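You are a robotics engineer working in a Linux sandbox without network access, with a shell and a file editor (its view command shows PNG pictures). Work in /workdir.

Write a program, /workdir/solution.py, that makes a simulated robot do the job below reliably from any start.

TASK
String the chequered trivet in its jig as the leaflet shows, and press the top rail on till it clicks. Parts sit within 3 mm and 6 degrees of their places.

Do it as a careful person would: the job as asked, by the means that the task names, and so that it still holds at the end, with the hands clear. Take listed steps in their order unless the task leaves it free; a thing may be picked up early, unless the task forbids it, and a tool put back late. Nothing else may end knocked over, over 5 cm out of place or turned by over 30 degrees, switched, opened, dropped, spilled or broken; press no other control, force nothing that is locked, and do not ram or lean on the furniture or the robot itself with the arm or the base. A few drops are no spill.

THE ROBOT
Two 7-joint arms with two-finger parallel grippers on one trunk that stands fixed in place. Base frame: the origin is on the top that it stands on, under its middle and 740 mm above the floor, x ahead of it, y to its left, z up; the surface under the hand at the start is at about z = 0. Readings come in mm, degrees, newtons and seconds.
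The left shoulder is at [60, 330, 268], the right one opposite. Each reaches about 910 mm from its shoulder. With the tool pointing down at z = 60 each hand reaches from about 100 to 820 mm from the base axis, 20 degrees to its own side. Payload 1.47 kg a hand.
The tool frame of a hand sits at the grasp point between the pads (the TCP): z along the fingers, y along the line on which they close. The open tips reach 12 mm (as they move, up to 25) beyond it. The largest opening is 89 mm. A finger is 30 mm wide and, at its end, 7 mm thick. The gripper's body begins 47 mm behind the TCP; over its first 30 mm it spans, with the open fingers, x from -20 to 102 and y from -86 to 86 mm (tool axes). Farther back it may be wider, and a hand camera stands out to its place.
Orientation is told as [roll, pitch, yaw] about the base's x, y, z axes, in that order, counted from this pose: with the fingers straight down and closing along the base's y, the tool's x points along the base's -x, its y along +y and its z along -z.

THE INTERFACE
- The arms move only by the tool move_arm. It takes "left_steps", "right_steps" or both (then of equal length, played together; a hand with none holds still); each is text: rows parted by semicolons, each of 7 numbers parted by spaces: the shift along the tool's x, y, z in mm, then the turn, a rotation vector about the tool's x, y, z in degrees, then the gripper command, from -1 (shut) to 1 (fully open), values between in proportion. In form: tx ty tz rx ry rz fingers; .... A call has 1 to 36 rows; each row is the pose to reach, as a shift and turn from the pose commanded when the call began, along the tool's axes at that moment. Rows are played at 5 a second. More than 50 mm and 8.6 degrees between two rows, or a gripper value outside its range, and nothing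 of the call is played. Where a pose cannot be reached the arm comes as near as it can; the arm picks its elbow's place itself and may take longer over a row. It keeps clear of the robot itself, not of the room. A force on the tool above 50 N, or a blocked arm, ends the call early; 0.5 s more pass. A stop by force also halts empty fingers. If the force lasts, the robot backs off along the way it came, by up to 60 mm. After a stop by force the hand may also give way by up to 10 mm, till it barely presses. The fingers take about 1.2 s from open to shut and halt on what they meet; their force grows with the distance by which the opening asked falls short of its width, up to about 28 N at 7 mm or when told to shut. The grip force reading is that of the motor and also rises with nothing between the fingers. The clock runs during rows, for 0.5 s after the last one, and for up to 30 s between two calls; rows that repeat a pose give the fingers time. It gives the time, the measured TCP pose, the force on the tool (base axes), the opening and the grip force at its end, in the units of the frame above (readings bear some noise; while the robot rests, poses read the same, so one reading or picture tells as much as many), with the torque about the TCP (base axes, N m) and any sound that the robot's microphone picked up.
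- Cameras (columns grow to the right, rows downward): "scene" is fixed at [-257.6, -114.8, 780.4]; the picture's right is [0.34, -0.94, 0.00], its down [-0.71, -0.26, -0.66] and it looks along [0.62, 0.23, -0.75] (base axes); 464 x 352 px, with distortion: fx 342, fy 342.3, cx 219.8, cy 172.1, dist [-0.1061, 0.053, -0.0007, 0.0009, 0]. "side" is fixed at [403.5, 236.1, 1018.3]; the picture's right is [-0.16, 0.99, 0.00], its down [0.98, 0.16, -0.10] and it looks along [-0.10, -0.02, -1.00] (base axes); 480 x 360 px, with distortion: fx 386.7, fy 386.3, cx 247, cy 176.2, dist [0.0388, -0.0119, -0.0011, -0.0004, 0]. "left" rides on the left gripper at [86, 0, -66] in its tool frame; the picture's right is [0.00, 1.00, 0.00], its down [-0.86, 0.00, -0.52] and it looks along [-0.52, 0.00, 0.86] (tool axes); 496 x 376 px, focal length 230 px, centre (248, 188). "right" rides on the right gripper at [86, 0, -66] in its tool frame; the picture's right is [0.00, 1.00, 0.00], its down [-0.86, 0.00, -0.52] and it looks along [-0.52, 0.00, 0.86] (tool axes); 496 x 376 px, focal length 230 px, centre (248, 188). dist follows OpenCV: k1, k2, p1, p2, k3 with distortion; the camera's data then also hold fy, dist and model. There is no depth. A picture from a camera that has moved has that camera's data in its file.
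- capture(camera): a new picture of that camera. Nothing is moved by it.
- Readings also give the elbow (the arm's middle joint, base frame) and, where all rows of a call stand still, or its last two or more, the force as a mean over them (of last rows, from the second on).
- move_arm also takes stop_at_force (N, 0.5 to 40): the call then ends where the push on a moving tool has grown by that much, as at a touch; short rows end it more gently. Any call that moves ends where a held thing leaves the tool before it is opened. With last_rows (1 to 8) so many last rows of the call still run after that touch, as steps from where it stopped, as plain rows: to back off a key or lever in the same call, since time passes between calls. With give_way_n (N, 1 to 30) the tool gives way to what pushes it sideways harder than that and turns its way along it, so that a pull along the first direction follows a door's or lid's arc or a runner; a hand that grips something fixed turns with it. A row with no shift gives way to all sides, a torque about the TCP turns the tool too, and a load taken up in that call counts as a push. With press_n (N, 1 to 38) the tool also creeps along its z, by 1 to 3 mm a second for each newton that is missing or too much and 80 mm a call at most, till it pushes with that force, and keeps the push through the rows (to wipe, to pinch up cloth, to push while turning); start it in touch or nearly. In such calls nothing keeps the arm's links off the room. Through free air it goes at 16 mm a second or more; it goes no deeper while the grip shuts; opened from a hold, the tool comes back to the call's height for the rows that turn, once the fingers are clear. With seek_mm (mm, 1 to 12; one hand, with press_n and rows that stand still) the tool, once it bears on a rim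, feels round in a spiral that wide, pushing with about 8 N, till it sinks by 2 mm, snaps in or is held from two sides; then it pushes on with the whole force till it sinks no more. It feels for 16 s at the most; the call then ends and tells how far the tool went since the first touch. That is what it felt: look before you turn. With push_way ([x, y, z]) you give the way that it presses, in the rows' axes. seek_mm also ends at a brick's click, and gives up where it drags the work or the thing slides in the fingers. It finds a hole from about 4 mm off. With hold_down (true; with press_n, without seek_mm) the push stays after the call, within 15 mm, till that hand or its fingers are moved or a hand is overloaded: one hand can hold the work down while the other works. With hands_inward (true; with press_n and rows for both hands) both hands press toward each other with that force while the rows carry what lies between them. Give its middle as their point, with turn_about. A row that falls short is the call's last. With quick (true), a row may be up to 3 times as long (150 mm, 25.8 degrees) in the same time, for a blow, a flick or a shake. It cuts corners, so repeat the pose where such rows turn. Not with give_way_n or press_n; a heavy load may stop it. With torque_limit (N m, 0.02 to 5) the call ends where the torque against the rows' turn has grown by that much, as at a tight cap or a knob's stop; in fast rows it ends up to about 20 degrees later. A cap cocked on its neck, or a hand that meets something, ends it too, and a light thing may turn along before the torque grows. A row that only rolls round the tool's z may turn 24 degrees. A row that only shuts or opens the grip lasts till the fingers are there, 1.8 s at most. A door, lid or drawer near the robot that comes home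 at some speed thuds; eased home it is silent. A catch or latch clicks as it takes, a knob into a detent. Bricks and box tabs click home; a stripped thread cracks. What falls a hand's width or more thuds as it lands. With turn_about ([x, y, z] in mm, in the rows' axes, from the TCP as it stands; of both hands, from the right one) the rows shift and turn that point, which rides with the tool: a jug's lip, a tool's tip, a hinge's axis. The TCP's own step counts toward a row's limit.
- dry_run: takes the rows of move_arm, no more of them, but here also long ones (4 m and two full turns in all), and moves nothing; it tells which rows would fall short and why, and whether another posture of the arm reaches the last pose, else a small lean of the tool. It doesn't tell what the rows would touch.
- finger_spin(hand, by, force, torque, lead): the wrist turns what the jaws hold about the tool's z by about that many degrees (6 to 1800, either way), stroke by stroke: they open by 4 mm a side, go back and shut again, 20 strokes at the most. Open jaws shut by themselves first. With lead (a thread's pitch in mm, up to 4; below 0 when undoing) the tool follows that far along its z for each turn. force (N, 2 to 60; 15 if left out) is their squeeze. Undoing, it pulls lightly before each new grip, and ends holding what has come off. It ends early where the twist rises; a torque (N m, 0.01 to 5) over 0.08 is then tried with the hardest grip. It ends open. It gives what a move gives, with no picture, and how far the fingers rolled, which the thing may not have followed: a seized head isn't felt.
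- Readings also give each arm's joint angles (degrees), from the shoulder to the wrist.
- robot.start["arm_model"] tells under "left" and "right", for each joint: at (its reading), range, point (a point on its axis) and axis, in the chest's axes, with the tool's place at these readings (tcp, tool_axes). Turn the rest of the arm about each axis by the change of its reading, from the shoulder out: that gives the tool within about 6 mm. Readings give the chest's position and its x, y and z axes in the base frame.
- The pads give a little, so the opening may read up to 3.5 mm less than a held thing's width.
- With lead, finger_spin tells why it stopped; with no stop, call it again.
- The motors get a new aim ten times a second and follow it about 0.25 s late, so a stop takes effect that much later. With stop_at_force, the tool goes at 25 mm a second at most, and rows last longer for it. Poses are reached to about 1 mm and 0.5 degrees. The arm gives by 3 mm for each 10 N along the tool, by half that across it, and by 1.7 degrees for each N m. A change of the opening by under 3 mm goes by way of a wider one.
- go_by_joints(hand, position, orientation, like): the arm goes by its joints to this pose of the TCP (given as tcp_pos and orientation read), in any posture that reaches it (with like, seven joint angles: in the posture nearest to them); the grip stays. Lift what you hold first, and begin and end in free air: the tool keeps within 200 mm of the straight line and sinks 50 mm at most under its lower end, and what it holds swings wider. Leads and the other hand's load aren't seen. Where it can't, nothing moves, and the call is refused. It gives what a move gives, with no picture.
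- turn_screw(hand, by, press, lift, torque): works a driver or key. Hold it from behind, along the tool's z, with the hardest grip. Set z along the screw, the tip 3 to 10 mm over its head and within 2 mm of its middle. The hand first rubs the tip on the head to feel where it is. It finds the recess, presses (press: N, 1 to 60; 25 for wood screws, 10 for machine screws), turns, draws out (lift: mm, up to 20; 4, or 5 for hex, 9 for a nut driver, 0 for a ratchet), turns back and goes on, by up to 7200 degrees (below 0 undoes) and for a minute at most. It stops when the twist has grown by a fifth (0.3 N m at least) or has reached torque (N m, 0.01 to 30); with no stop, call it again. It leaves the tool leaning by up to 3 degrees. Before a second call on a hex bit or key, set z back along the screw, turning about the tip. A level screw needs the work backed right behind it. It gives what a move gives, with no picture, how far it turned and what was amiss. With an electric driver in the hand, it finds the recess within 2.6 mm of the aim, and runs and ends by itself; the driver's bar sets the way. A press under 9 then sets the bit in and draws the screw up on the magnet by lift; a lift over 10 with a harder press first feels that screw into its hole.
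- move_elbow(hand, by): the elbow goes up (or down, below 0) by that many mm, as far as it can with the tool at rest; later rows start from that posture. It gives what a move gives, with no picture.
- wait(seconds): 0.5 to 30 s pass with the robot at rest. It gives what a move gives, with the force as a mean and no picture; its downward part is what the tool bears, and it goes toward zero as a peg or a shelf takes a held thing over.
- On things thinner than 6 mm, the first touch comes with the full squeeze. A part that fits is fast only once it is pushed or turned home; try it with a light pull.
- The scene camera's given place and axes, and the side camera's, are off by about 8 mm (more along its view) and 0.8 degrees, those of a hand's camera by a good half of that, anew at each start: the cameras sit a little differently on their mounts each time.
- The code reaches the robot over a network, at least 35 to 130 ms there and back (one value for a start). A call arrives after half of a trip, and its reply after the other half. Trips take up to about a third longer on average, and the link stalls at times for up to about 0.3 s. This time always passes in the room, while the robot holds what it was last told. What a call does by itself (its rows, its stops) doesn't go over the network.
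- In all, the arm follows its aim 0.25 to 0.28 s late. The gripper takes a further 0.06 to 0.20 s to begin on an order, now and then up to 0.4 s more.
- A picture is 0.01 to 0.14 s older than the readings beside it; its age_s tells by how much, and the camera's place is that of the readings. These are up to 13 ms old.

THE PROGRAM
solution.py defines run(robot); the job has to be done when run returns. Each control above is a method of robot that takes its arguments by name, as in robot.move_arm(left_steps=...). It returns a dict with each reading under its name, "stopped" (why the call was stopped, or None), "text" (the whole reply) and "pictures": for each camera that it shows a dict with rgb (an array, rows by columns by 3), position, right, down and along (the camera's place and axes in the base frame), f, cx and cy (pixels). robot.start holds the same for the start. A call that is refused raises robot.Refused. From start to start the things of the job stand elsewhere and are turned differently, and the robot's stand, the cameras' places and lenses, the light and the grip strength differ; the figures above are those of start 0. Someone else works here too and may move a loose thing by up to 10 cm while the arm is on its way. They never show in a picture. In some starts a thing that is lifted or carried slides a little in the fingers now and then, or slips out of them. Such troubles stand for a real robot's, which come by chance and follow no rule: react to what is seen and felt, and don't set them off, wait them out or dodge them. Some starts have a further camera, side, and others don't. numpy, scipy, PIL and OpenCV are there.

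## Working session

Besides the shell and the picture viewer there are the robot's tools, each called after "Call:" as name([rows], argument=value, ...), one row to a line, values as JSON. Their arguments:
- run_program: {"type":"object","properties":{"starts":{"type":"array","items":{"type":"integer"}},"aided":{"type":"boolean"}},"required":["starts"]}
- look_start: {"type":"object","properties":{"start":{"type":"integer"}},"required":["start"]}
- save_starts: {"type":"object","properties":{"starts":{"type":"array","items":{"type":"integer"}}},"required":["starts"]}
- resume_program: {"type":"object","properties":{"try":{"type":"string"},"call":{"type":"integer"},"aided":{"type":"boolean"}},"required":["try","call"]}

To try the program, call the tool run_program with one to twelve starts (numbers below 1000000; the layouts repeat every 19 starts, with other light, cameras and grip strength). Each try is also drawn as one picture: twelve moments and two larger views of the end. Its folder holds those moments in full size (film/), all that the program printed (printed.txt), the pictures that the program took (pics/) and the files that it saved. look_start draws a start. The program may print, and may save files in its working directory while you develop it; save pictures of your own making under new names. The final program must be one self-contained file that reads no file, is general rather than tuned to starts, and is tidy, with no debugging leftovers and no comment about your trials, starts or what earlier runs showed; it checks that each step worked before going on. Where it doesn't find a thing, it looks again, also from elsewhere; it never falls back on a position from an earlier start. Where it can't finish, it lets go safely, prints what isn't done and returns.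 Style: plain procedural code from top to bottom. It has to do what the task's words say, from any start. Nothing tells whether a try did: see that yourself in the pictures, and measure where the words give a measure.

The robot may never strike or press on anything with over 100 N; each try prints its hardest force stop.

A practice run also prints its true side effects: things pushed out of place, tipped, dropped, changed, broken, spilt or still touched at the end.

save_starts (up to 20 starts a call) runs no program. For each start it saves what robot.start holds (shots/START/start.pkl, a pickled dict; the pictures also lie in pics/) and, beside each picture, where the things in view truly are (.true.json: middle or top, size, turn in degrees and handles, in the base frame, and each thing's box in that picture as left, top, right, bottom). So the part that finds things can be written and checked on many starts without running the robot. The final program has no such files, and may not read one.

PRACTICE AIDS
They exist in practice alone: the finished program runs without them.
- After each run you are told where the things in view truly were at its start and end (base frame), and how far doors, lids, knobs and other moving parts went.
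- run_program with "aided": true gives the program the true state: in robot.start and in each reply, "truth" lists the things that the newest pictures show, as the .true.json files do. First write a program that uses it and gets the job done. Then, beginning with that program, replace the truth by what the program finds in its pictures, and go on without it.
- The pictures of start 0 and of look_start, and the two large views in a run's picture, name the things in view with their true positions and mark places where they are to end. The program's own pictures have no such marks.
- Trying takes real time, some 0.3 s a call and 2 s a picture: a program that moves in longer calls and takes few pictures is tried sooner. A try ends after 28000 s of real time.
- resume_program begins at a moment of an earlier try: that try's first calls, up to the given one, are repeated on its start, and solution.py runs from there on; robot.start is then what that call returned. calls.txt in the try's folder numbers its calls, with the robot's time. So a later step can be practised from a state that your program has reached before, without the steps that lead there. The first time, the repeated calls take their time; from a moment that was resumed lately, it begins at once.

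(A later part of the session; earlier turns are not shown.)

```bash
cd /workdir && cat src/c_vision.py src/e_look.py
```

```text
# ---------------------------------------------------------------- pictures

def make_view(picture, mount=(0, 0, 0, 0, 0, 0)):
    """A pinhole view with maps of how much redder and yellower than the green table each pixel is."""
    rgb, f, cx, cy = picture['rgb'], picture['f'], picture['cx'], picture['cy']
    if 'dist' in picture:
        given = np.array([[f, 0, cx], [0, picture['fy'], cy], [0, 0, 1]])
        wanted = np.array([[f, 0, cx], [0, f, cy], [0, 0, 1]])
        rgb = cv2.undistort(rgb, given, np.array(picture['dist']), None, wanted)
    rgb = cv2.GaussianBlur(rgb.astype(np.float32), (0, 0), 0.6)
    r, g, b = cv2.split(rgb + 4)
    red, yellow = np.log(r / g), np.log(g / b)
    lit = g > 0.4 * np.median(g)
    greenest = lit & (red < np.percentile(red[lit], 10) + 0.05)
    red -= np.median(red[greenest])
    yellow -= np.median(yellow[greenest])
    u, _, vt = np.linalg.svd(np.array([picture['right'], picture['down'], picture['along']]).T)
    view = SimpleNamespace(
        f=f, middle=np.array([cx, cy]), given=(np.array(picture['position']), u @ vt),
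        red=red, yellow=yellow, light=(r + g) / (2 * np.median(g[greenest])),
        table=(cv2.GaussianBlur(red, (0, 0), 0.8) < 0.07) & (g > 0.3 * np.median(g[greenest])),
        wood=red > 0.2)
    view.warmth = (np.exp(red + yellow) - 1) * b / np.median(b[greenest])
    set_mount(view, mount)
    return view


def set_mount(view, mount):
    """Correct the view's place by the shift and turn of the camera on its mount."""
    origin, axes = view.given
    view.origin = origin + axes @ np.asarray(mount[:3])
    view.axes = axes @ Rotation.from_rotvec(mount[3:], degrees=True).as_matrix()


def project(view, points):
    q = (np.asarray(points) - view.origin) @ view.axes
    return q[..., :2] / np.maximum(q[..., 2:], 1e-3) * view.f + view.middle


def back_project(view, pixel, height):
    ray = view.axes @ np.r_[(np.asarray(pixel) - view.middle) / view.f, 1]
    return view.origin + ray * (height - view.origin[2]) / min(ray[2], -1e-3)


def sample(image, pixels, order=1):
    """The image's values at these pixels, and 0 outside of it."""
    return ndimage.map_coordinates(image.astype(np.float32, copy=False), [pixels[..., 1], pixels[..., 0]], order=order)


def silhouette(shape, pixels, grow=0):
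    mask = np.zeros(shape, np.uint8)
    hull = cv2.convexHull(np.clip(pixels, -4000, 4000).astype(np.float32))
    cv2.fillConvexPoly(mask, np.round(hull * 16).astype(np.int32), 1, shift=4)
    return cv2.dilate(mask, np.ones((2 * grow + 1, 2 * grow + 1), np.uint8)) > 0


def pixels_of(view, shapes, grow=2):
    """The pixels that show any of these convex shapes, each given by its corners."""
    mask = np.zeros(view.wood.shape, bool)
    for shape in shapes:
        mask |= silhouette(mask.shape, project(view, shape), grow)
    return mask


def blobs_of(mask):
    labels, _ = ndimage.label(mask)
    return [labels == number for number in np.flatnonzero(np.bincount(labels.ravel()) > 20) if number]


def measure_blob(view, blob, height):
    """The blob's place at this height, its area in square mm, and the sine of the angle at which it is seen."""
    place = back_project(view, np.mean(np.nonzero(blob), 1)[::-1], height)
    ray = place - view.origin
    return place, blob.sum() * (ray @ view.axes[:, 2] / view.f) ** 2, -ray[2] / np.linalg.norm(ray)


def on_table(view, blob):
    rim = ndimage.binary_dilation(blob, iterations=4) & ~ndimage.binary_dilation(blob, iterations=2)
    return view.table[rim].mean() > 0.3


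def find_plate(view, kind, colour):
    """The best match for a flat rectangular thing of this colour mask with table around it: (score, thing)."""
    size, cell = SIZES[kind], 4.0
    x, y = np.meshgrid(np.arange(-200, 900, cell), np.arange(-900, 900, cell), indexing='ij')
    pixels = project(view, np.stack([x, y, np.full_like(x, 0.7 * size[2])], -1))
    own, table = sample(colour, pixels), sample(view.table, pixels)
    offsets = np.stack(np.meshgrid(*[np.arange(-35, 36) * cell] * 2, indexing='ij'), -1)
    best = (-1.0, None)
    for yaw in range(0, 180, 5):
        beyond = (np.abs(offsets @ turn_z(yaw)[:2, :2]) - np.array(size[:2]) / 2).max(-1)
        inside, ring = (beyond < 0).astype(np.float32), ((beyond > 6) & (beyond < 18)).astype(np.float32)
        score = np.minimum(cv2.filter2D(own - table, -1, inside / inside.sum()),
                           0.25 + cv2.filter2D(table - own, -1, ring / ring.sum()))
        score += 0.2 * cv2.filter2D(own, -1, inside / inside.sum() - ring / ring.sum())
        at = np.unravel_index(np.argmax(score), score.shape)
        if score[at] > best[0]:
            best = (float(score[at]), make_thing(kind, size, x[at], y[at], yaw))
    return best


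def find_jig(view):
    return find_plate(view, 'jig', view.wood & (view.yellow > 0.2) & (view.light > 0.9))


def outline_edges(view, thing, trim, reach):
    """Points of the thing's outline in its own frame, their normals in the picture, and where the edge is seen."""
    shape = HOLDER_SHAPE if thing.kind == 'holder' else UNIT_BOX
    pixels = project(view, on_thing(thing, shape * (thing.size - trim)))
    hull = cv2.convexHull(pixels.astype(np.float32), returnPoints=False).ravel()
    points, normals = [], []
    for i, j in zip(hull, np.roll(hull, -1)):
        side = pixels[j] - pixels[i]
        length = np.linalg.norm(side) + 1e-6
        count = int(np.clip(length / 1.5, 1, 24))
        margin = min(0.5, 2.0 / length)
        points += [shape[i] + t * (shape[j] - shape[i]) for t in np.linspace(margin, 1 - margin, count)]
        normals += [np.array([side[1], -side[0]]) / length] * count
    points, normals = np.array(points), np.array(normals)
    start = project(view, on_thing(thing, points * (thing.size - trim)))
    steps = np.arange(-reach - 2, reach + 2.01, 0.25)
    lines = start[:, None] + steps[None, :, None] * normals[:, None]
    red, rows = sample(view.red, lines), np.arange(len(points))
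    fall = (red[:, :-8] - red[:, 8:]) * (sample(view.table, lines[:, 8:] + 2 * normals[:, None]) + 0.2)
    window = 8 + np.argmax(fall[:, 4:-4], 1)[:, None] + np.arange(-8, 9)
    slope = np.maximum(-np.diff(red[rows[:, None], window], axis=1), 0) ** 2
    offset = (slope * (steps[window[:, 1:]] - 0.125)).sum(1) / (slope.sum(1) + 1e-9)
    seen = start + offset[:, None] * normals
    valid = (sample(view.wood, seen - 1.5 * normals) > 0.5) & (sample(view.table, seen + 3 * normals) > 0.5)
    return points[valid], normals[valid], seen[valid], len(points)


def fit_outline(view, thing, reaches=(3, 2, 1)):
    """Shift and turn the thing till its outline lies on the edges; sets match, the share of it that does."""
    thing.match, trim = 0.0, BEVEL.copy()
    for reach in reaches:
        points, normals, seen, count = outline_edges(view, thing, trim, reach)
        if len(points) < 8:
            return thing
        start = np.r_[thing.centre[:2], thing.yaw, BEVEL[:2]]

        def misses(values):
            thing.centre[:2], thing.yaw, trim[:2] = values[:2], values[2], values[3:]
            miss = ((seen - project(view, on_thing(thing, points * (thing.size - trim)))) * normals).sum(1)
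            return np.r_[miss / (1 + miss ** 2) ** 0.25, (values - start) * [0.02, 0.02, 0.02, 0.4, 0.6]]

        left = misses(least_squares(misses, start, method='lm', max_nfev=60).x)[:-5]
    wrong_size = np.sum(np.maximum(np.abs(trim - BEVEL) - 1.5, 0) ** 2)
    thing.match = float(np.exp(-0.5 * (left / 0.7) ** 2).sum() / count * np.exp(-wrong_size / 8))
    return thing


def find_disc(view, image, place, radius, reach):
    """The pixel of a level disc near place that is darker in this image than its surround, or None."""
    cell = 0.25
    rim, search = int((radius + 1.6) / cell), int(reach / cell)
    steps = np.arange(-rim - search, rim + search + 1) * cell
    grid = np.stack(np.meshgrid(steps, steps, [0.0]), -1)[:, :, 0]
    distance = np.linalg.norm(grid[search:-search, search:-search], axis=-1)
    disc = np.clip((distance - radius) / 1.6 + 0.5, 0, 1).astype(np.float32)
    used = (distance < radius + 1.6).astype(np.float32)
    score = cv2.matchTemplate(sample(image, project(view, place + grid), 3), disc, cv2.TM_CCOEFF_NORMED, mask=used)
    score = np.nan_to_num(score, posinf=0, neginf=0)
    i, j = np.unravel_index(np.argmax(score), score.shape)
    if score[i, j] < 0.8 or min(i, j) == 0 or max(i, j) == 2 * search:
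        return None
    peak = [(a - c) / (2 * (a - 2 * b + c)) for a, b, c in (score[i, j - 1:j + 2], score[i - 1:i + 2, j])]
    return project(view, place + np.r_[(np.array([j, i]) + peak - search) * cell, 0])


def find_screws(view, jig, reach):
    """The jig's screws that this view shows, as (number, pixel)."""
    pixels = [find_disc(view, view.warmth, place, 3.8, reach) for place in on_thing(jig, SCREWS)]
    return [(number, pixel) for number, pixel in enumerate(pixels) if pixel is not None]


def adjust_cameras(jig, sightings):
    """Fit the jig's place and the cameras' mounts to the screws in sightings of (camera, view, screws)."""
    cameras = sorted({camera for camera, _, _ in sightings})

    def misses(values):
        jig.centre[:2], jig.yaw = values[:2], values[2]
        places, mounts = on_thing(jig, SCREWS), values[3:].reshape(-1, 6)
        miss = [(mounts / [20, 20, 30, 2, 2, 2]).ravel()]
        for camera, view, screws in sightings:
            set_mount(view, mounts[cameras.index(camera)])
            miss += [project(view, places[number]) - pixel for number, pixel in screws]
        return np.concatenate(miss)

    start = np.r_[jig.centre[:2], jig.yaw, np.zeros(6 * len(cameras))]
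    result = least_squares(misses, start, loss='soft_l1', f_scale=0.3)
    error = np.sqrt(np.mean(misses(result.x)[6 * len(cameras):] ** 2))
    return dict(zip(cameras, result.x[3:].reshape(-1, 6))), error


def find_leaflet(jig, views):
    """The middle and direction of the leaflet's front edge; the leaflet stands behind the jig."""
    width, depth, height = LEAFLET
    front = [(u, 0, 0) for u in np.linspace(-0.48, 0.48, 12) * width]
    sides = [(u * width, t * depth, t * height) for u in (-0.5, 0.5) for t in (0.04, 0.1, 0.16, 0.22)]
    edge = np.array(front + sides)
    inward = np.array([(0, 0.55, 0.83)] * len(front) + [(-np.sign(u), 0, 0) for u, _, _ in sides])
    outward = np.array([(0, -1, 0)] * len(front) + [(np.sign(u), 0, 0) for u, _, _ in sides])
    facing = jig.yaw + (180 if (turn_z(jig.yaw).T @ jig.centre)[1] < 0 else 0)
    best = np.r_[jig.centre[:2] + turn_z(facing)[:2, 1] * 220, facing]
    for margin, spans, steps in ((12, (300, 150, 12), (12, 10, 4)), (4, (15, 12, 4), (3, 2, 0.5))):
        shifts = np.array(list(product(*[np.arange(-s, s + 0.01, d) for s, d in zip(spans, steps)])))
        guesses = best + shifts @ turn_z(best[2]).T
        axes = Rotation.from_euler('z', guesses[:, 2:], degrees=True).as_matrix()
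        points = np.einsum('nij,skj->snki', axes, [edge + margin * outward, edge + margin * inward])
        points[..., :2] += guesses[:, None, :2]
        scores = []
        for view in views:
            outside, inside = project(view, points)
            scores.append(sample(view.table, outside, 0) * sample(~view.table & ~view.wood, inside, 0))
        score = np.max(scores, 0).mean(1) + np.mean(scores, 0).mean(1)
        best = guesses[score > score.max() - 0.01].mean(0)
    return best, np.max(scores, 0).mean(1).max()


def match_shape(view, mask, corner, thing):
    """Set the thing where its silhouette covers most of a cut-out of a mask; returns the pixels gained."""
    best, start = (-np.inf,), thing.centre.copy()
    for thing.yaw in range(0, 180, 10 if thing.size[0] < 60 else 4):
        pixels = project(view, on_thing(thing, UNIT_BOX * (thing.size - BEVEL)))
        low = np.floor(pixels.min(0))
        template = silhouette(tuple(np.ceil(pixels.max(0) - low + 1).astype(int)[::-1]), pixels - low)
        gain = cv2.filter2D(mask * 2 - 1, -1, template.astype(np.float32), anchor=(0, 0),
                            borderType=cv2.BORDER_REPLICATE)
        row, column = np.unravel_index(np.argmax(gain), gain.shape)
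        if gain[row, column] > best[0]:
            best = (gain[row, column], thing.yaw, corner + [column, row] - low)
    thing.yaw = float(best[1])
    thing.centre = back_project(view, project(view, start) + best[2], start[2])
    return best[0]


def top_holes(view, part):
    """Where the holes in the part's top face are seen, in base coordinates."""
    length, width, height = part.size
    count = round(length / PITCH) if width < 15 else 0
    places = on_thing(part, np.outer((np.arange(count) - (count - 1) / 2) * PITCH, [1, 0, 0]) + [0, 0, height / 2])
    seen = [(find_disc(view, view.light, place, 2.2, 4), place) for place in places]
    return [(back_project(view, pixel, place[2]), place) for pixel, place in seen if pixel is not None]


def best_part(view, blob, area):
    """The block or rail, lying on any of its faces, that explains most of this blob, or None."""
    rows, columns = np.nonzero(blob)
    corner = np.maximum([columns.min() - 6, rows.min() - 6], 0)
    mask = blob[corner[1]:rows.max() + 7, corner[0]:columns.max() + 7].astype(np.float32)
    guesses = []
    for kind in ('dark', 'top rail'):
        for size in permutations(SIZES[kind]):
            if size[0] > size[1] and (kind == 'dark' or area > 500):
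                thing = make_thing(kind, size, *measure_blob(view, blob, size[2] / 2)[0][:2], 0)
                guesses.append((match_shape(view, mask, corner, thing), thing))
    most, best = max(gain for gain, _ in guesses), (0, None)
    for gain, thing in guesses:
        if gain > 0.7 * most:
            score = gain * fit_outline(view, thing, (2, 1)).match
            if thing.kind == 'dark' and thing.size[1] < 15 and np.linalg.norm(thing.centre - view.origin) < 320:
                score *= 1.25 if top_holes(view, thing) else 0.7
            if score > best[0]:
                best = (score, thing)
    return best[1]


def find_parts(view, hidden, jig):
    """The loose parts that this view shows outside of the hidden pixels."""
    parts, blobs = [], blobs_of(view.wood & ~hidden)
    while blobs:
        blob = blobs.pop()
        place, area, steepness = measure_blob(view, blob, 10)
        likely = 120 < area < 9000 and steepness > 0.5 and np.linalg.norm(place - jig.centre) < KIT_RADIUS
        part = likely and on_table(view, blob) and best_part(view, blob, area)
        if not part or part.match < 0.45:
            continue
        own, wider, widest = [pixels_of(view, [corners(part)], grow) for grow in (0, 3, 4)]
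        if not (blob & own).any():
            continue
        part.yellow = np.percentile(view.yellow[blob & own], 70)
        if part.kind == 'dark' and part.yellow > 0.19:
            part.kind = 'pale'
        whole = view.table[widest & ~wider].mean() * sample(np.ones(blob.shape), project(view, corners(part)), 0).mean()
        part.doubt = np.linalg.norm(view.origin - place) / steepness ** 2 / (part.match * whole ** 2 + 1e-3) ** 3
        parts.append(part)
        blobs += blobs_of(blob & ~pixels_of(view, [corners(part)]))
    return parts


# ---------------------------------------------------------------- looking

def take_view(work, arm):
    return make_view(work.robot.capture(camera=arm.name)['pictures'][arm.name], arm.mount)


def viewing_poses(arm, point, distance):
    """Poses from which the arm's camera sees point from this distance, each with its cost."""
    poses = []
    for twist, pitch in product(range(-150, 151, 30), (20, 5, -10, -25)):
        pose = np.r_[point, 0, pitch, polar(arm, np.r_[point, 0, 0, 0])[0] + 180 + twist]
        pose[:3] -= tool_axes(pose) @ (CAMERA + distance * SIGHT)
        pose[2] = max(pose[2], HOVER)
        poses.append((strain(arm, pose) + ((20 - pitch) / 20) ** 2, pose))
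    return [(cost, pose) for cost, pose in poses if cost < np.inf]


def look_at(work, point, distance, arms=None, twist=None):
    """A view of point from the arm and pose that suit best, or None. twist asks for a side to look from."""
    choices = []
    for arm in arms or work.arms:
        for cost, pose in viewing_poses(arm, point, distance):
            wanted, weight = (polar(arm, arm.pose)[2], 120) if twist is None else (twist, 25)
            choices.append((cost + abs(polar(arm, pose)[2] - wanted) / weight + 1.5 * arm.parked, arm, pose))
    boxes = obstacles(work)
    choices = [choice for choice in sorted(choices, key=lambda c: c[0]) if is_clear(boxes, [choice[2]], margin=8)]
    for _, arm, pose in choices[:25]:
        make_room_for(work, arm)
        if try_travel(work, arm, pose):
            return take_view(work, arm)
    return None


def trivet_pixels(work, view):
    """The pixels that show the parts fitted so far."""
    shapes = [make_thing(step.kind, np.add(SIZES[step.kind if number else 'top rail'], (1, 3, 3)),
                         *on_thing(work.jig, (step.along, 0, 0))[:2], work.jig.yaw, step.foot)
              for number, step in enumerate(STEPS[:work.done])]
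    return pixels_of(view, map(corners, shapes))


def known_pixels(work, view):
    """The pixels that show the jig, the trivet, the holder or the leaflet."""
    width, depth, height = LEAFLET
    shapes = [corners(work.jig), corners(make_thing('brackets', (142, *BRACKET[1:]), *work.jig.centre[:2], work.jig.yaw)),
              leaflet_points(work.leaflet, [(u * width, t * depth, t * height) for u in (-0.5, 0.5) for t in (0, 0.6)])]
    if work.holder is not None:
        shapes.append(on_thing(work.holder, HOLDER_SHAPE * work.holder.size))
        if work.holder_full:
            shapes.append(corners(make_thing('rail', (117, 12, 38), *work.holder.centre[:2], work.holder.yaw)))
    return pixels_of(view, shapes) | trivet_pixels(work, view)


def find_strays(work, view, base):
    """Rough places of wooden things that are no known part and lie on base: the jig, the holder or None, the table."""
    if base is None:
        odd, floor = view.wood & ~known_pixels(work, view), 0.0
    else:
        top, floor = pixels_of(view, [corners(base)], 0), base.size[2]
        if (top & view.wood).sum() < 500:
            return []
        red, yellow = [image - np.median(image[top & view.wood]) for image in (view.red, view.yellow)]
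        odd = top & ((red > 0.05) | ((red > -0.1) & (np.abs(yellow) > 0.12)))
    odd = ndimage.binary_fill_holes(odd & ~trivet_pixels(work, view))
    odd &= ~pixels_of(view, [corners(part) for part in work.parts if part.doubt < 3000])
    strays = []
    for blob in blobs_of(ndimage.binary_opening(odd, iterations=2)):
        place, area, steepness = measure_blob(view, blob, floor + 15)
        near = np.linalg.norm(place - work.jig.centre) < STRAY_RADIUS
        if near and 110 < area < 4000 and (steepness > 0.94 if floor else steepness > 0.85 and on_table(view, blob)):
            strays.append((area, make_thing('stray', (16, 16, 12), *place[:2], 0, floor)))
    return [stray for _, stray in sorted(strays, key=lambda item: -item[0])]


def shows_table(view, thing):
    """The share of the thing's inside where the view shows bare table instead."""
    inside = np.array(list(product((-0.35, 0, 0.35), (-0.2, 0.2), (-0.2, 0.2)))) * thing.size
    return sample(view.table, project(view, on_thing(thing, inside))).mean()


def take_in(work, view):
    """Bring what is known of the loose things up to date with a view; returns the parts that it shows."""
    if work.holder is None or shows_table(view, work.holder) > 0.15:
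        work.holder = None
        score, holder = find_plate(view, 'holder', view.wood & ~known_pixels(work, view))
        if score > 0.9 and np.linalg.norm(holder.centre - work.jig.centre) < KIT_RADIUS:
            work.holder = fit_outline(view, holder, (5, 3, 2))
    found = find_parts(view, known_pixels(work, view), work.jig)
    work.parts = [part for part in work.parts if shows_table(view, part) < 0.6]
    for new in found:
        cover = silhouette(view.wood.shape, project(view, corners(new)))
        rivals = [old for old in work.parts if not any(old is other for other in found) and (
            cover & silhouette(cover.shape, project(view, on_thing(old, 0.7 * UNIT_BOX * old.size)))).any()]
        new.tries = max([old.tries for old in rivals], default=0)
        if all(new.doubt < 2 * old.doubt for old in rivals):
            work.parts = [part for part in work.parts if not any(part is old for old in rivals)] + [new]
    for part in work.parts:
        part.doubt *= 1.03
    return found


def locate_jig(work):
    """Find the jig and the leaflet roughly, from the first pictures or else from raised hands."""
    views = [make_view(picture) for picture in work.robot.start['pictures'].values()]
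    found = [find_jig(view) for view in views]
    for arm, turn in product(work.arms, (0, 50, 100, 150)):
        if max(score for score, _ in found) > 0.9:
            break
        _, radius, twist = polar(arm, arm.pose)
        goal = at_height(arm.pose, 400)
        goal[:2] += (SHOULDERS[arm.name] - goal[:2]) * max(0, 1 - 330 / radius)
        goal[5] -= np.sign(twist) * 50 * (turn > 0)
        way = sweep(arm, arm.pose, goal)
        if can_follow(work, arm, way):
            play(work, arm, way, OPEN)
            views += [take_view(work, arm), make_view(work.robot.capture(camera='scene')['pictures']['scene'])]
            found += [find_jig(view) for view in views[-2:]]
    score, work.jig = max(found, key=lambda item: item[0])
    if score < 0.6:
        raise GiveUp('the jig was not found')
    work.leaflet, _ = find_leaflet(work.jig, views)


def survey(work):
    """Look over the table with both hands, and calibrate their cameras on the jig's screws."""
    close, views = [], []
    for arm in sorted(work.arms, key=lambda arm: -np.linalg.norm(SHOULDERS[arm.name] - work.jig.centre[:2])):
        outward = np.sign((SHOULDERS[arm.name] - work.jig.centre[:2]) @ turn_z(work.jig.yaw)[:2, 0])
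        side = np.sign(polar(arm, arm.pose)[2])
        views.append((arm, look_at(work, on_thing(work.jig, (250 * outward, 0, 0)), 430, [arm], 110 * side)))
        for twist in (135, 50, -50, -135):
            view = look_at(work, work.jig.centre, 250, [arm], twist * side)
            score, jig = find_jig(view) if view else (0, None)
            if score > 0.6:
                jig.yaw = work.jig.yaw + wrap(jig.yaw - work.jig.yaw, 180)
                close.append((arm.name, view, find_screws(view, fit_outline(view, jig, (6, 3, 2)), 8)))
                views.append((arm, view))
    for _ in range(2):
        close = [sighting for sighting in close if len(sighting[2]) >= 2]
        if len(close) < 2:
            raise GiveUp('the screws of the jig were not found')
        mounts, _ = adjust_cameras(work.jig, close)
        close = [(name, view, find_screws(view, work.jig, 2.5)) for name, view, _ in close]
    for arm in work.arms:
        arm.mount = mounts.get(arm.name, arm.mount)
    views = [(arm, view) for arm, view in views if view]
    for arm, view in views:
        set_mount(view, arm.mount)
    work.leaflet, _ = find_leaflet(work.jig, [view for _, view in views])
    for _, view in views:
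        take_in(work, view)
```

```bash
cd /workdir && cat dev/trace.py | head -80; cat dev/exp_slip.py; awk '/DROP top/{n++} n>=1' runs/022_start25/out.txt | grep -v '^ *#' | cut -c1-220 | head -120
```

```text
# ======== development wrapper
import time as _t, pickle as _pk, functools as _ft, traceback as _tb
_LOG=[];_F=[None];_ST={'t':0,'truth':[]}
def _f(x):
    if isinstance(x,np.ndarray): return '['+' '.join(f'{v:.1f}' for v in x.ravel())+']'
    if isinstance(x,float): return f'{x:.2f}'
    if isinstance(x,SimpleNamespace):
        if hasattr(x,'name'): return x.name
        if hasattr(x,'centre'): return f"<{x.kind} {_f(x.centre)} y{x.yaw:.0f} h{x.size[2]:.0f} m{getattr(x,'match',0):.2f} d{getattr(x,'doubt',0):.0f} t{x.tries} Y{getattr(x,'yellow',0):.2f}>"
        if hasattr(x,'foot'): return f'<{x.kind} {x.along} {x.foot}>'
        if hasattr(x,'way'): return f'<plan {x.arm.name} yaw {x.yaw:.0f} gap {x.gap}>'
        return '.'
    if isinstance(x,(list,tuple)): return '('+','.join(_f(v) for v in x)+')' if len(x)<5 else f'({len(x)})'
    if isinstance(x,dict): return '{'+','.join(f'{k}:{_f(v)}' for k,v in x.items())+'}'
    return str(x)[:200]
def _p(*a): print(f"{_ST['t']:.0f}",*a,file=_F[0],flush=True)
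def _wrap(name,enter=False):
    fn=globals()[name]
    def w(*a,**k):
        if enter: _p('>>',name,*[_f(x) for x in a[1:]])
        try: r=fn(*a,**k)
        except Exception as e: _p('!!',name,repr(e)[:200]);raise
        if not enter: _p('<<',name,*[_f(x) for x in a[1:] if not callable(x)],'=',_f(r))
        if name in('survey',):
            W=a[0];_p('jig',_f(W.jig),W.jig.yaw,'leaflet',_f(W.leaflet),'holder',_f(W.holder));_p('parts',*[_f(x) for x in W.parts])
        if name=='do_step':
            _p('truth',*[f"{t['name'].replace('large ','')[:4]}{[int(v) for v in t['centre']]}y{t['yaw']:.0f}t{t['tilt']}" for t in _ST['truth'] if t['centre'][2]>40 and 'leaf' not in t['name']])
            _pk.dump(_ST['truth'],open('truth.pkl','wb'))
        return r
    globals()[name]=w
for _n in _TRACE_OUT: _wrap(_n)
for _n in _TRACE_IN: _wrap(_n,True)
class _R:
    def __init__(s,r): s.r=r;s.start=r.start;s.Refused=r.Refused;s.n=0
    def __getattr__(s,name):
        def call(**k):
            s.n+=1
            r=getattr(s.r,name)(**k);_ST['t']=r.get('time_s',_ST['t'])
            if r.get('truth'): _ST['truth']=r['truth']
            if name=='move_arm':
                h='left' if 'left_steps' in k else 'right'
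                _p(f'  #{s.n} mv',h[0],k[h+'_steps'].count(';')+1,r[h+'_tcp_pos'],r[h+'_orientation'],'F',r[h+'_wrist_force'],'gap',r[h+'_finger_gap'],'J',[round(j) for j in r[h+'_joint angles']],k.get('stop_at_force','') or (f"P{k['press_n']}" if 'press_n' in k else ''),('TOUCH' if 'as much as was' in r['stopped'] else 'STOP '+r['stopped'][:110]) if r['stopped'] else '',('HEARD '+r['heard']) if r.get('heard') else '')
            elif name=='dry_run': _p(f'  #{s.n} dry',r['text'].split('truth')[0][:230].replace('\n',' '))
            elif name=='move_elbow': _p(f'  #{s.n} elbow',k['hand'][0],r[k['hand']+'_elbow'],'J',[round(j) for j in r[k['hand']+'_joint angles']],r['stopped'] or '')
            else: _p(f'  #{s.n}',name,k)
            return r
        return call
_run=run
def run(robot):
    _F[0]=open('out.txt','w');t0=_t.time();c0=_t.process_time()
    try: _run(_R(robot))
    except Exception: _p(_tb.format_exc());raise
    finally: _p('REAL',round(_t.time()-t0),'CPU',round(_t.process_time()-c0))

# ---- experiment: let go of the part now and then on the way, to practise the recovery
_carry=carry; _rng=[None]; _drops=[0]
def carry(work, arm, goal):
    if _rng[0] is None: _rng[0]=np.random.default_rng(int(abs(work.jig.centre[1])*1000))
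    r=_rng[0]; step=STEPS[work.done]
    fitting=goal[2]>140 and np.linalg.norm((goal-np.r_[work.jig.centre,0,0,0])[:2])<70
    p={'rod rail':_P_ROD,'top rail':0.8}.get(step.kind,0.3)
    if fitting and getattr(step,'dropped',0)<1 and r.random()<p:
        step.dropped=1
        way=route(work, arm, arm.pose, goal, obstacles(work), arm.width, arm.load)
        n=len(way) if r.random()<0.4 else r.integers(1,len(way)+1)
        play(work,arm,way[:n]); _p('DROP',step.kind,n,len(way))
        play(work,arm,[arm.pose],arm.width+6)
        arm.load=None; play(work,arm,[arm.pose]*2,0); work.lost_at=arm.measured[:3]; work.rail_holes=np.zeros(3)
        work.robot.capture(camera='scene')
        _p('landed',*[f"{t['name'].replace('large ','')[:4]}{[int(v) for v in t['centre']]}y{t['yaw']:.0f}t{t['tilt']}" for t in _ST['truth'] if t['tilt']>3 and t['tilt']<177 or (np.hypot(*(np.array(t['centre'])-arm.pose[:3])[:2])<60 and t['centre'][2]<40)])
        raise Setback('the part slipped out of the fingers')
    _carry(work,arm,goal)
_P_ROD=0
814 DROP top rail 4 13
815   #576 mv l 1 [200.6, -76.2, 166.5] [-0.2, 0.0, 28.4] F [-0.4, 0.4, 0.3] gap 18.3 J [48, -4, 22, 131, 2, 52, -82]   HEARD thud
816   #577 mv l 2 [200.6, -76.2, 166.4] [-0.2, 0.0, 28.4] F [0.7, 0.6, -0.2] gap 0.0 J [48, -4, 22, 131, 2, 52, -82]   
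816   #578 capture {'camera': 'scene'}
816 landed top [206, -88, 6]y28t90
816 >> recover
818   #579 mv l 1 [200.6, -76.1, 166.4] [-0.2, 0.0, 28.4] F [0.1, -0.7, -0.5] gap 24.2 J [48, -4, 22, 131, 2, 52, -82]   
818   #580 dry every row is in reach
819   #581 mv l 1 [200.8, -76.6, 175.6] [-0.2, 0.0, 28.4] F [-0.1, 0.3, -0.1] gap 24.2 J [48, -4, 22, 130, 2, 53, -82]   
819 >> inspect [200.6 -76.2 166.4] 300 (<jig [329.9 40.4 7.0] y90 h14 m0.00 d0 t0 Y0.00>)
819 >> look_at [200.6 -76.2 0.0] 300
819   #582 dry every row is in reach
820   #583 mv l 5 [242.2, -30.1, 207.8] [0.0, 19.9, 48.8] F [0.2, 0.1, -0.2] gap 24.2 J [46, -15, 7, 138, 26, 55, -92]   
820   #584 capture {'camera': 'left'}
820 << find_strays . <jig [329.9 40.4 7.0] y90 h14 m0.00 d0 t0 Y0.00> = ()
820 << choose_part top rail = <top rail [206.0 -88.2 6.0] y28 h12 m0.97 d325 t0 Y0.21>
820 >> look_at [206.0 -88.2 6.0] 250
820   #585 dry every row is in reach
822   #586 mv l 1 [246.6, -42.0, 174.2] [0.2, 19.9, 48.8] F [0.4, -0.5, 0.6] gap 24.2 J [47, -9, 8, 138, 28, 49, -94]   
822   #587 capture {'camera': 'left'}
822 << look_closely . <top rail [206.0 -88.2 6.0] y28 h12 m0.97 d325 t1 Y0.21> = <top rail [206.0 -88.3 6.0] y28 h12 m0.97 d279 t1 Y0.23>
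822 >> shift_part <top rail [206.0 -88.3 6.0] y28 h12 m0.97 d279 t1 Y0.23>
822   #588 dry every row is in reach
822   #589 dry every row is in reach
825   #590 mv l 5 [206.9, -88.2, 87.3] [-0.1, 0.0, 27.5] F [0.4, -0.2, 0.3] gap 27.9 J [54, 8, 16, 133, -4, 39, -79]   
825 >> grip left <top rail [206.0 -88.3 6.0] y28 h12 m0.97 d279 t1 Y0.23> [206.0 -88.3 27.0 0.0 0.0 27.9] 28.40 19.40
827   #591 mv l 1 [206.9, -88.2, 87.3] [-0.1, 0.1, 27.5] F [-0.4, -0.2, -0.5] gap 27.9 J [54, 8, 16, 133, -4, 39, -79]   
828   #592 mv l 1 [205.5, -89.0, 75.4] [-0.1, 0.1, 27.5] F [-1.0, 0.5, 0.0] gap 27.9 J [54, 10, 16, 134, -4, 37, -78]   
828   #593 capture {'camera': 'left'}
830   #594 mv l 10 [206.9, -88.3, 26.9] [0.0, 0.0, 28.0] F [0.2, 0.8, -0.9] gap 27.9 J [55, 17, 15, 134, -9, 30, -75] 8  
832   #595 mv l 1 [206.9, -88.4, 26.9] [0.0, 0.0, 28.0] F [0.8, -0.1, -1.3] gap 18.7 J [55, 17, 15, 134, -9, 30, -75]   
833   #596 mv l 5 [206.2, -87.6, 88.8] [0.0, 0.0, 28.0] F [0.1, -0.5, 0.1] gap 18.7 J [53, 8, 18, 133, -4, 39, -79]   
833 >> put_down left [293.2 -140.3 27.0 0.0 0.0 26.4]
834   #597 mv l 3 [295.0, -139.5, 87.9] [-0.1, 0.2, 26.4] F [-0.2, 0.3, 0.8] gap 18.7 J [50, 21, 15, 115, -7, 45, -85]   
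835   #598 mv l 2 [293.9, -141.0, 43.3] [-0.2, 0.2, 26.4] F [0.1, 0.1, 0.0] gap 18.7 J [52, 26, 12, 115, -8, 39, -85]   
836   #599 mv l 1 [293.9, -140.4, 42.3] [-0.1, -0.4, 26.4] F [0.4, 0.1, 0.0] gap 18.7 J [53, 26, 11, 116, -9, 39, -84]   
839   #600 mv l 9 [293.3, -140.2, 27.0] [-0.1, -0.2, 26.4] F [0.0, 0.2, 1.1] gap 18.7 J [53, 28, 11, 116, -9, 37, -84] 4 TOUCH 
839 >> release left 29.40
840   #601 mv l 1 [293.3, -140.2, 27.0] [-0.1, -0.2, 26.4] F [0.6, -0.1, -0.2] gap 29.2 J [53, 28, 11, 116, -9, 37, -84]   
842   #602 mv l 6 [292.7, -140.3, 173.9] [0.2, 0.1, 26.4] F [-0.5, -0.1, -0.9] gap 29.2 J [50, 14, 15, 109, -4, 58, -87]   
842 >> inspect [293.2 -140.3 6.0] 300 (<jig [329.9 40.4 7.0] y90 h14 m0.00 d0 t0 Y0.00>)
842 >> look_at [293.2 -140.3 0.0] 300
842   #603 dry every row is in reach
843   #604 mv l 3 [347.3, -114.0, 207.2] [0.4, 20.0, 26.3] F [-0.3, -0.2, -0.1] gap 24.6 J [36, 16, 15, 101, 16, 69, -110]   
843   #605 capture {'camera': 'left'}
843 << find_strays . <jig [329.9 40.4 7.0] y90 h14 m0.00 d0 t0 Y0.00> = ()
843 << choose_part top rail = <top rail [292.4 -139.5 6.0] y27 h12 m0.98 d311 t0 Y0.21>
843 >> look_at [292.4 -139.5 6.0] 250
843   #606 dry every row is in reach
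844   #607 mv l 1 [346.5, -113.1, 175.4] [0.2, 19.9, 26.3] F [0.3, -0.4, -0.6] gap 24.6 J [36, 18, 15, 104, 16, 64, -111]   
844   #608 capture {'camera': 'left'}
844 << look_closely . <top rail [292.4 -139.5 6.0] y27 h12 m0.98 d311 t1 Y0.21> = <top rail [291.9 -139.3 6.0] y27 h12 m0.98 d272 t1 Y0.23>
844 >> shift_part <top rail [291.9 -139.3 6.0] y27 h12 m0.98 d272 t1 Y0.23>
844   #609 dry every row is in reach
844   #610 dry every row is in reach
849   #611 mv l 14 [321.1, -126.5, 131.9] [0.0, -6.3, 120.7] F [-0.6, 0.5, 0.1] gap 28.4 J [59, 21, 2, 105, -1, 61, 1]   
852   #612 mv l 13 [295.9, -138.0, 92.5] [-0.4, -29.9, -152.5] F [0.4, -0.5, 0.2] gap 28.4 J [54, 25, -1, 110, 36, 57, 57]   
852 >> grip left <top rail [291.9 -139.3 6.0] y27 h12 m0.98 d272 t1 Y0.23> [295.3 -137.6 32.7 0.0 -30.0 207.1] 28.40 19.40
853   #613 mv l 1 [296.0, -138.0, 92.5] [-0.4, -29.9, -152.6] F [0.1, 0.7, 0.3] gap 28.4 J [54, 25, -1, 110, 36, 58, 57]   
854   #614 mv l 1 [296.5, -137.9, 74.0] [-0.3, -30.0, -152.6] F [-1.3, -0.6, -0.2] gap 28.4 J [54, 27, -1, 110, 37, 56, 55]   
854   #615 capture {'camera': 'left'}
856   #616 mv l 9 [295.9, -138.4, 33.0] [-0.3, -29.9, -152.7] F [-0.4, -0.1, -0.2] gap 28.4 J [55, 32, -2, 110, 40, 52, 52] 8  
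857   #617 mv l 1 [295.9, -138.3, 32.8] [-0.3, -29.9, -152.7] F [-0.6, -0.3, -1.1] gap 19.1 J [55, 32, -2, 110, 40, 52, 52]   
859   #618 mv l 5 [295.1, -136.2, 95.3] [-0.2, -29.8, -153.1] F [-0.5, -0.2, -0.7] gap 19.1 J [55, 24, -3, 110, 37, 58, 56]   
859 >> put_down left [322.8 -195.7 62.3 0.0 60.0 116.6]
862   #619 mv l 10 [310.5, -168.2, 110.8] [-0.3, 17.6, 159.1] F [1.1, 0.7, -0.7] gap 19.1 J [76, 18, -10, 118, -18, 32, 60]   
864   #620 mv l 9 [323.0, -196.0, 125.6] [-0.1, 59.8, 116.5] F [0.8, -0.5, 0.6] gap 19.1 J [107, 42, -54, 137, -22, -52, 42]   
866   #621 mv l 2 [322.9, -195.9, 77.5] [0.0, 59.8, 116.6] F [0.7, 1.0, -0.2] gap 19.1 J [104, 52, -49, 134, -16, -57, 43]   
868   #622 mv l 9 [323.2, -195.3, 62.2] [-0.1, 59.9, 116.6] F [0.2, 0.6, 3.7] gap 19.1 J [103, 55, -47, 133, -14, -59, 43] 4  
868 >> release left 29.40
869   #623 mv l 1 [322.9, -195.0, 60.6] [-0.1, 59.9, 116.6] F [0.1, -0.3, 0.7] gap 29.0 J [103, 55, -47, 133, -14, -59, 43]   
870   #624 mv l 5 [322.7, -195.2, 176.1] [-0.1, 59.9, 116.5] F [-1.1, -0.9, -0.3] gap 29.0 J [112, 32, -59, 138, -27, -45, 41]   
872   #625 elbow l [98.1, 187.9, 526.6] J [82, 20, -21, 141, -8, -40, 11] 
872 >> inspect [334.7 -219.5 58.5] 300 (<jig [329.9 40.4 7.0] y90 h14 m0.00 d0 t0 Y0.00>)
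872 >> look_at [334.7 -219.5 0.0] 300
872   #626 dry every row is in reach
874   #627 mv l 6 [307.0, -163.3, 209.3] [0.0, 20.0, 116.4] F [-0.3, -0.6, 0.6] gap 24.3 J [38, 5, 26, 122, -4, 34, 2]   
874   #628 capture {'camera': 'left'}
874 << find_strays . <jig [329.9 40.4 7.0] y90 h14 m0.00 d0 t0 Y0.00> = ()
874 << choose_part top rail = <top rail [334.7 -218.6 58.5] y28 h117 m0.99 d305 t0 Y0.20>
874 >> look_at [334.7 -218.6 58.5] 250
874   #629 dry every row is in reach
875   #630 mv l 1 [306.5, -162.5, 217.6] [0.0, 19.9, 116.4] F [0.4, -0.3, 0.1] gap 24.3 J [38, 4, 26, 122, -3, 35, 2]   
875   #631 capture {'camera': 'left'}
875 << look_closely . <top rail [334.7 -218.6 58.5] y28 h117 m0.99 d305 t1 Y0.20> = <top rail [334.8 -219.0 58.5] y27 h117 m0.99 d317 t1 Y0.20>
875 >> shift_part <top rail [334.8 -219.0 58.5] y27 h117 m0.99 d317 t1 Y0.20>
875   #632 dry every row is in reach
875   #633 dry every row is in reach
878   #634 mv l 9 [334.3, -191.1, 217.3] [-0.2, -10.3, 171.1] F [0.1, -0.4, -0.4] gap 21.1 J [43, 32, 23, 77, -3, 79, 55]   
881   #635 mv l 9 [352.7, -211.3, 131.5] [0.0, -29.9, -152.9] F [0.1, 0.8, 0.3] gap 21.1 J [36, 40, 21, 83, 18, 66, 72]   
881 >> grip left <top rail [334.8 -219.0 58.5] y27 h117 m0.99 d317 t1 Y0.20> [351.8 -210.2 71.7 0.0 -30.0 207.1] 21.00 12.00
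882   #636 mv l 1 [352.5, -211.1, 131.6] [0.0, -29.8, -152.9] F [-0.6, 0.7, -0.2] gap 21.1 J [36, 40, 21, 83, 18, 66, 72]   
882   #637 mv l 1 [351.4, -209.8, 156.8] [0.0, -29.8, -152.9] F [0.8, 0.6, -1.5] gap 21.1 J [36, 38, 21, 82, 18, 68, 73]   
882   #638 capture {'camera': 'left'}
886   #639 mv l 18 [352.7, -210.4, 72.2] [0.1, -29.8, -152.9] F [-0.4, -0.4, -0.1] gap 21.1 J [37, 44, 20, 85, 18, 59, 70] 8  
888   #640 mv l 1 [352.8, -210.5, 72.3] [0.1, -29.8, -152.9] F [-0.5, -0.5, -1.0] gap 12.4 J [37, 44, 20, 85, 18, 59, 70]   
890   #641 mv l 5 [351.8, -210.3, 134.3] [0.0, -29.8, -152.9] F [-0.1, 0.0, -0.1] gap 12.4 J [37, 39, 21, 83, 18, 66, 72]   
890 >> put_down left [401.0 -175.7 28.9 0.0 60.0 169.9]
893   #642 mv l 14 [401.4, -176.6, 92.6] [-0.2, 60.0, 169.5] F [0.2, 0.0, -0.9] gap 12.4 J [83, 31, -16, 114, -91, 41, 138]   
894   #643 mv l 2 [401.1, -176.6, 43.8] [-0.2, 60.0, 169.6] F [-0.1, -0.8, 0.0] gap 12.4 J [82, 38, -16, 112, -95, 41, 145]   
897   #644 mv l 9 [400.9, -176.0, 29.3] [-0.2, 60.1, 169.6] F [0.0, -0.9, 1.5] gap 12.4 J [82, 40, -15, 111, -96, 41, 146] 4 TOUCH 
897 >> release left 22.00
898   #645 mv l 1 [400.9, -176.0, 29.2] [-0.2, 60.1, 169.6] F [0.4, 0.3, 0.5] gap 22.3 J [82, 40, -15, 111, -96, 41, 146]   
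900   #646 mv l 6 [400.8, -175.7, 175.5] [-0.2, 60.0, 169.5] F [-0.7, 0.1, 0.3] gap 22.3 J [81, 20, -14, 116, -85, 44, 126]   
900 >> inspect [414.0 -178.1 9.7] 300 (<jig [329.9 40.4 7.0] y90 h14 m0.00 d0 t0 Y0.00>)
900 >> look_at [414.0 -178.1 0.0] 300
900   #647 dry every row is in reach
902   #648 mv l 7 [357.2, -151.5, 208.8] [0.1, 20.2, 154.5] F [0.2, 0.3, 0.3] gap 23.6 J [63, 9, -2, 115, -18, 41, 48]   
902   #649 capture {'camera': 'left'}
902 << find_strays . <jig [329.9 40.4 7.0] y90 h14 m0.00 d0 t0 Y0.00> = ()
902 << choose_part top rail = <top rail [414.4 -178.4 9.7] y170 h19 m0.98 d317 t0 Y0.12>
902   #650 dry every row is in reach
902   #651 dry every row is in reach
902 << plan_fitting <top rail [414.4 -178.4 9.7] y170 h19 m0.98 d317 t0 Y0.12> <top rail 0.0 111.0> = <plan left yaw 170 gap 24.0>
904   #652 mv l 4 [413.2, -179.6, 174.4] [0.0, 0.0, 170.3] F [-0.7, -0.5, 0.0] gap 23.6 J [56, 32, -1, 82, 0, 66, 45]   
904   #653 capture {'camera': 'left'}
904 << look_closely . <top rail [414.4 -178.4 9.7] y170 h19 m0.98 d317 t1 Y0.12> = <top rail [414.0 -178.7 9.7] y170 h19 m0.96 d313 t1 Y0.19>
904 << choose_part top rail = <top rail [414.0 -178.7 9.7] y170 h19 m0.96 d313 t1 Y0.19>
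904 >> look_at [414.0 -178.7 9.7] 250
904   #654 dry every row is in reach
```

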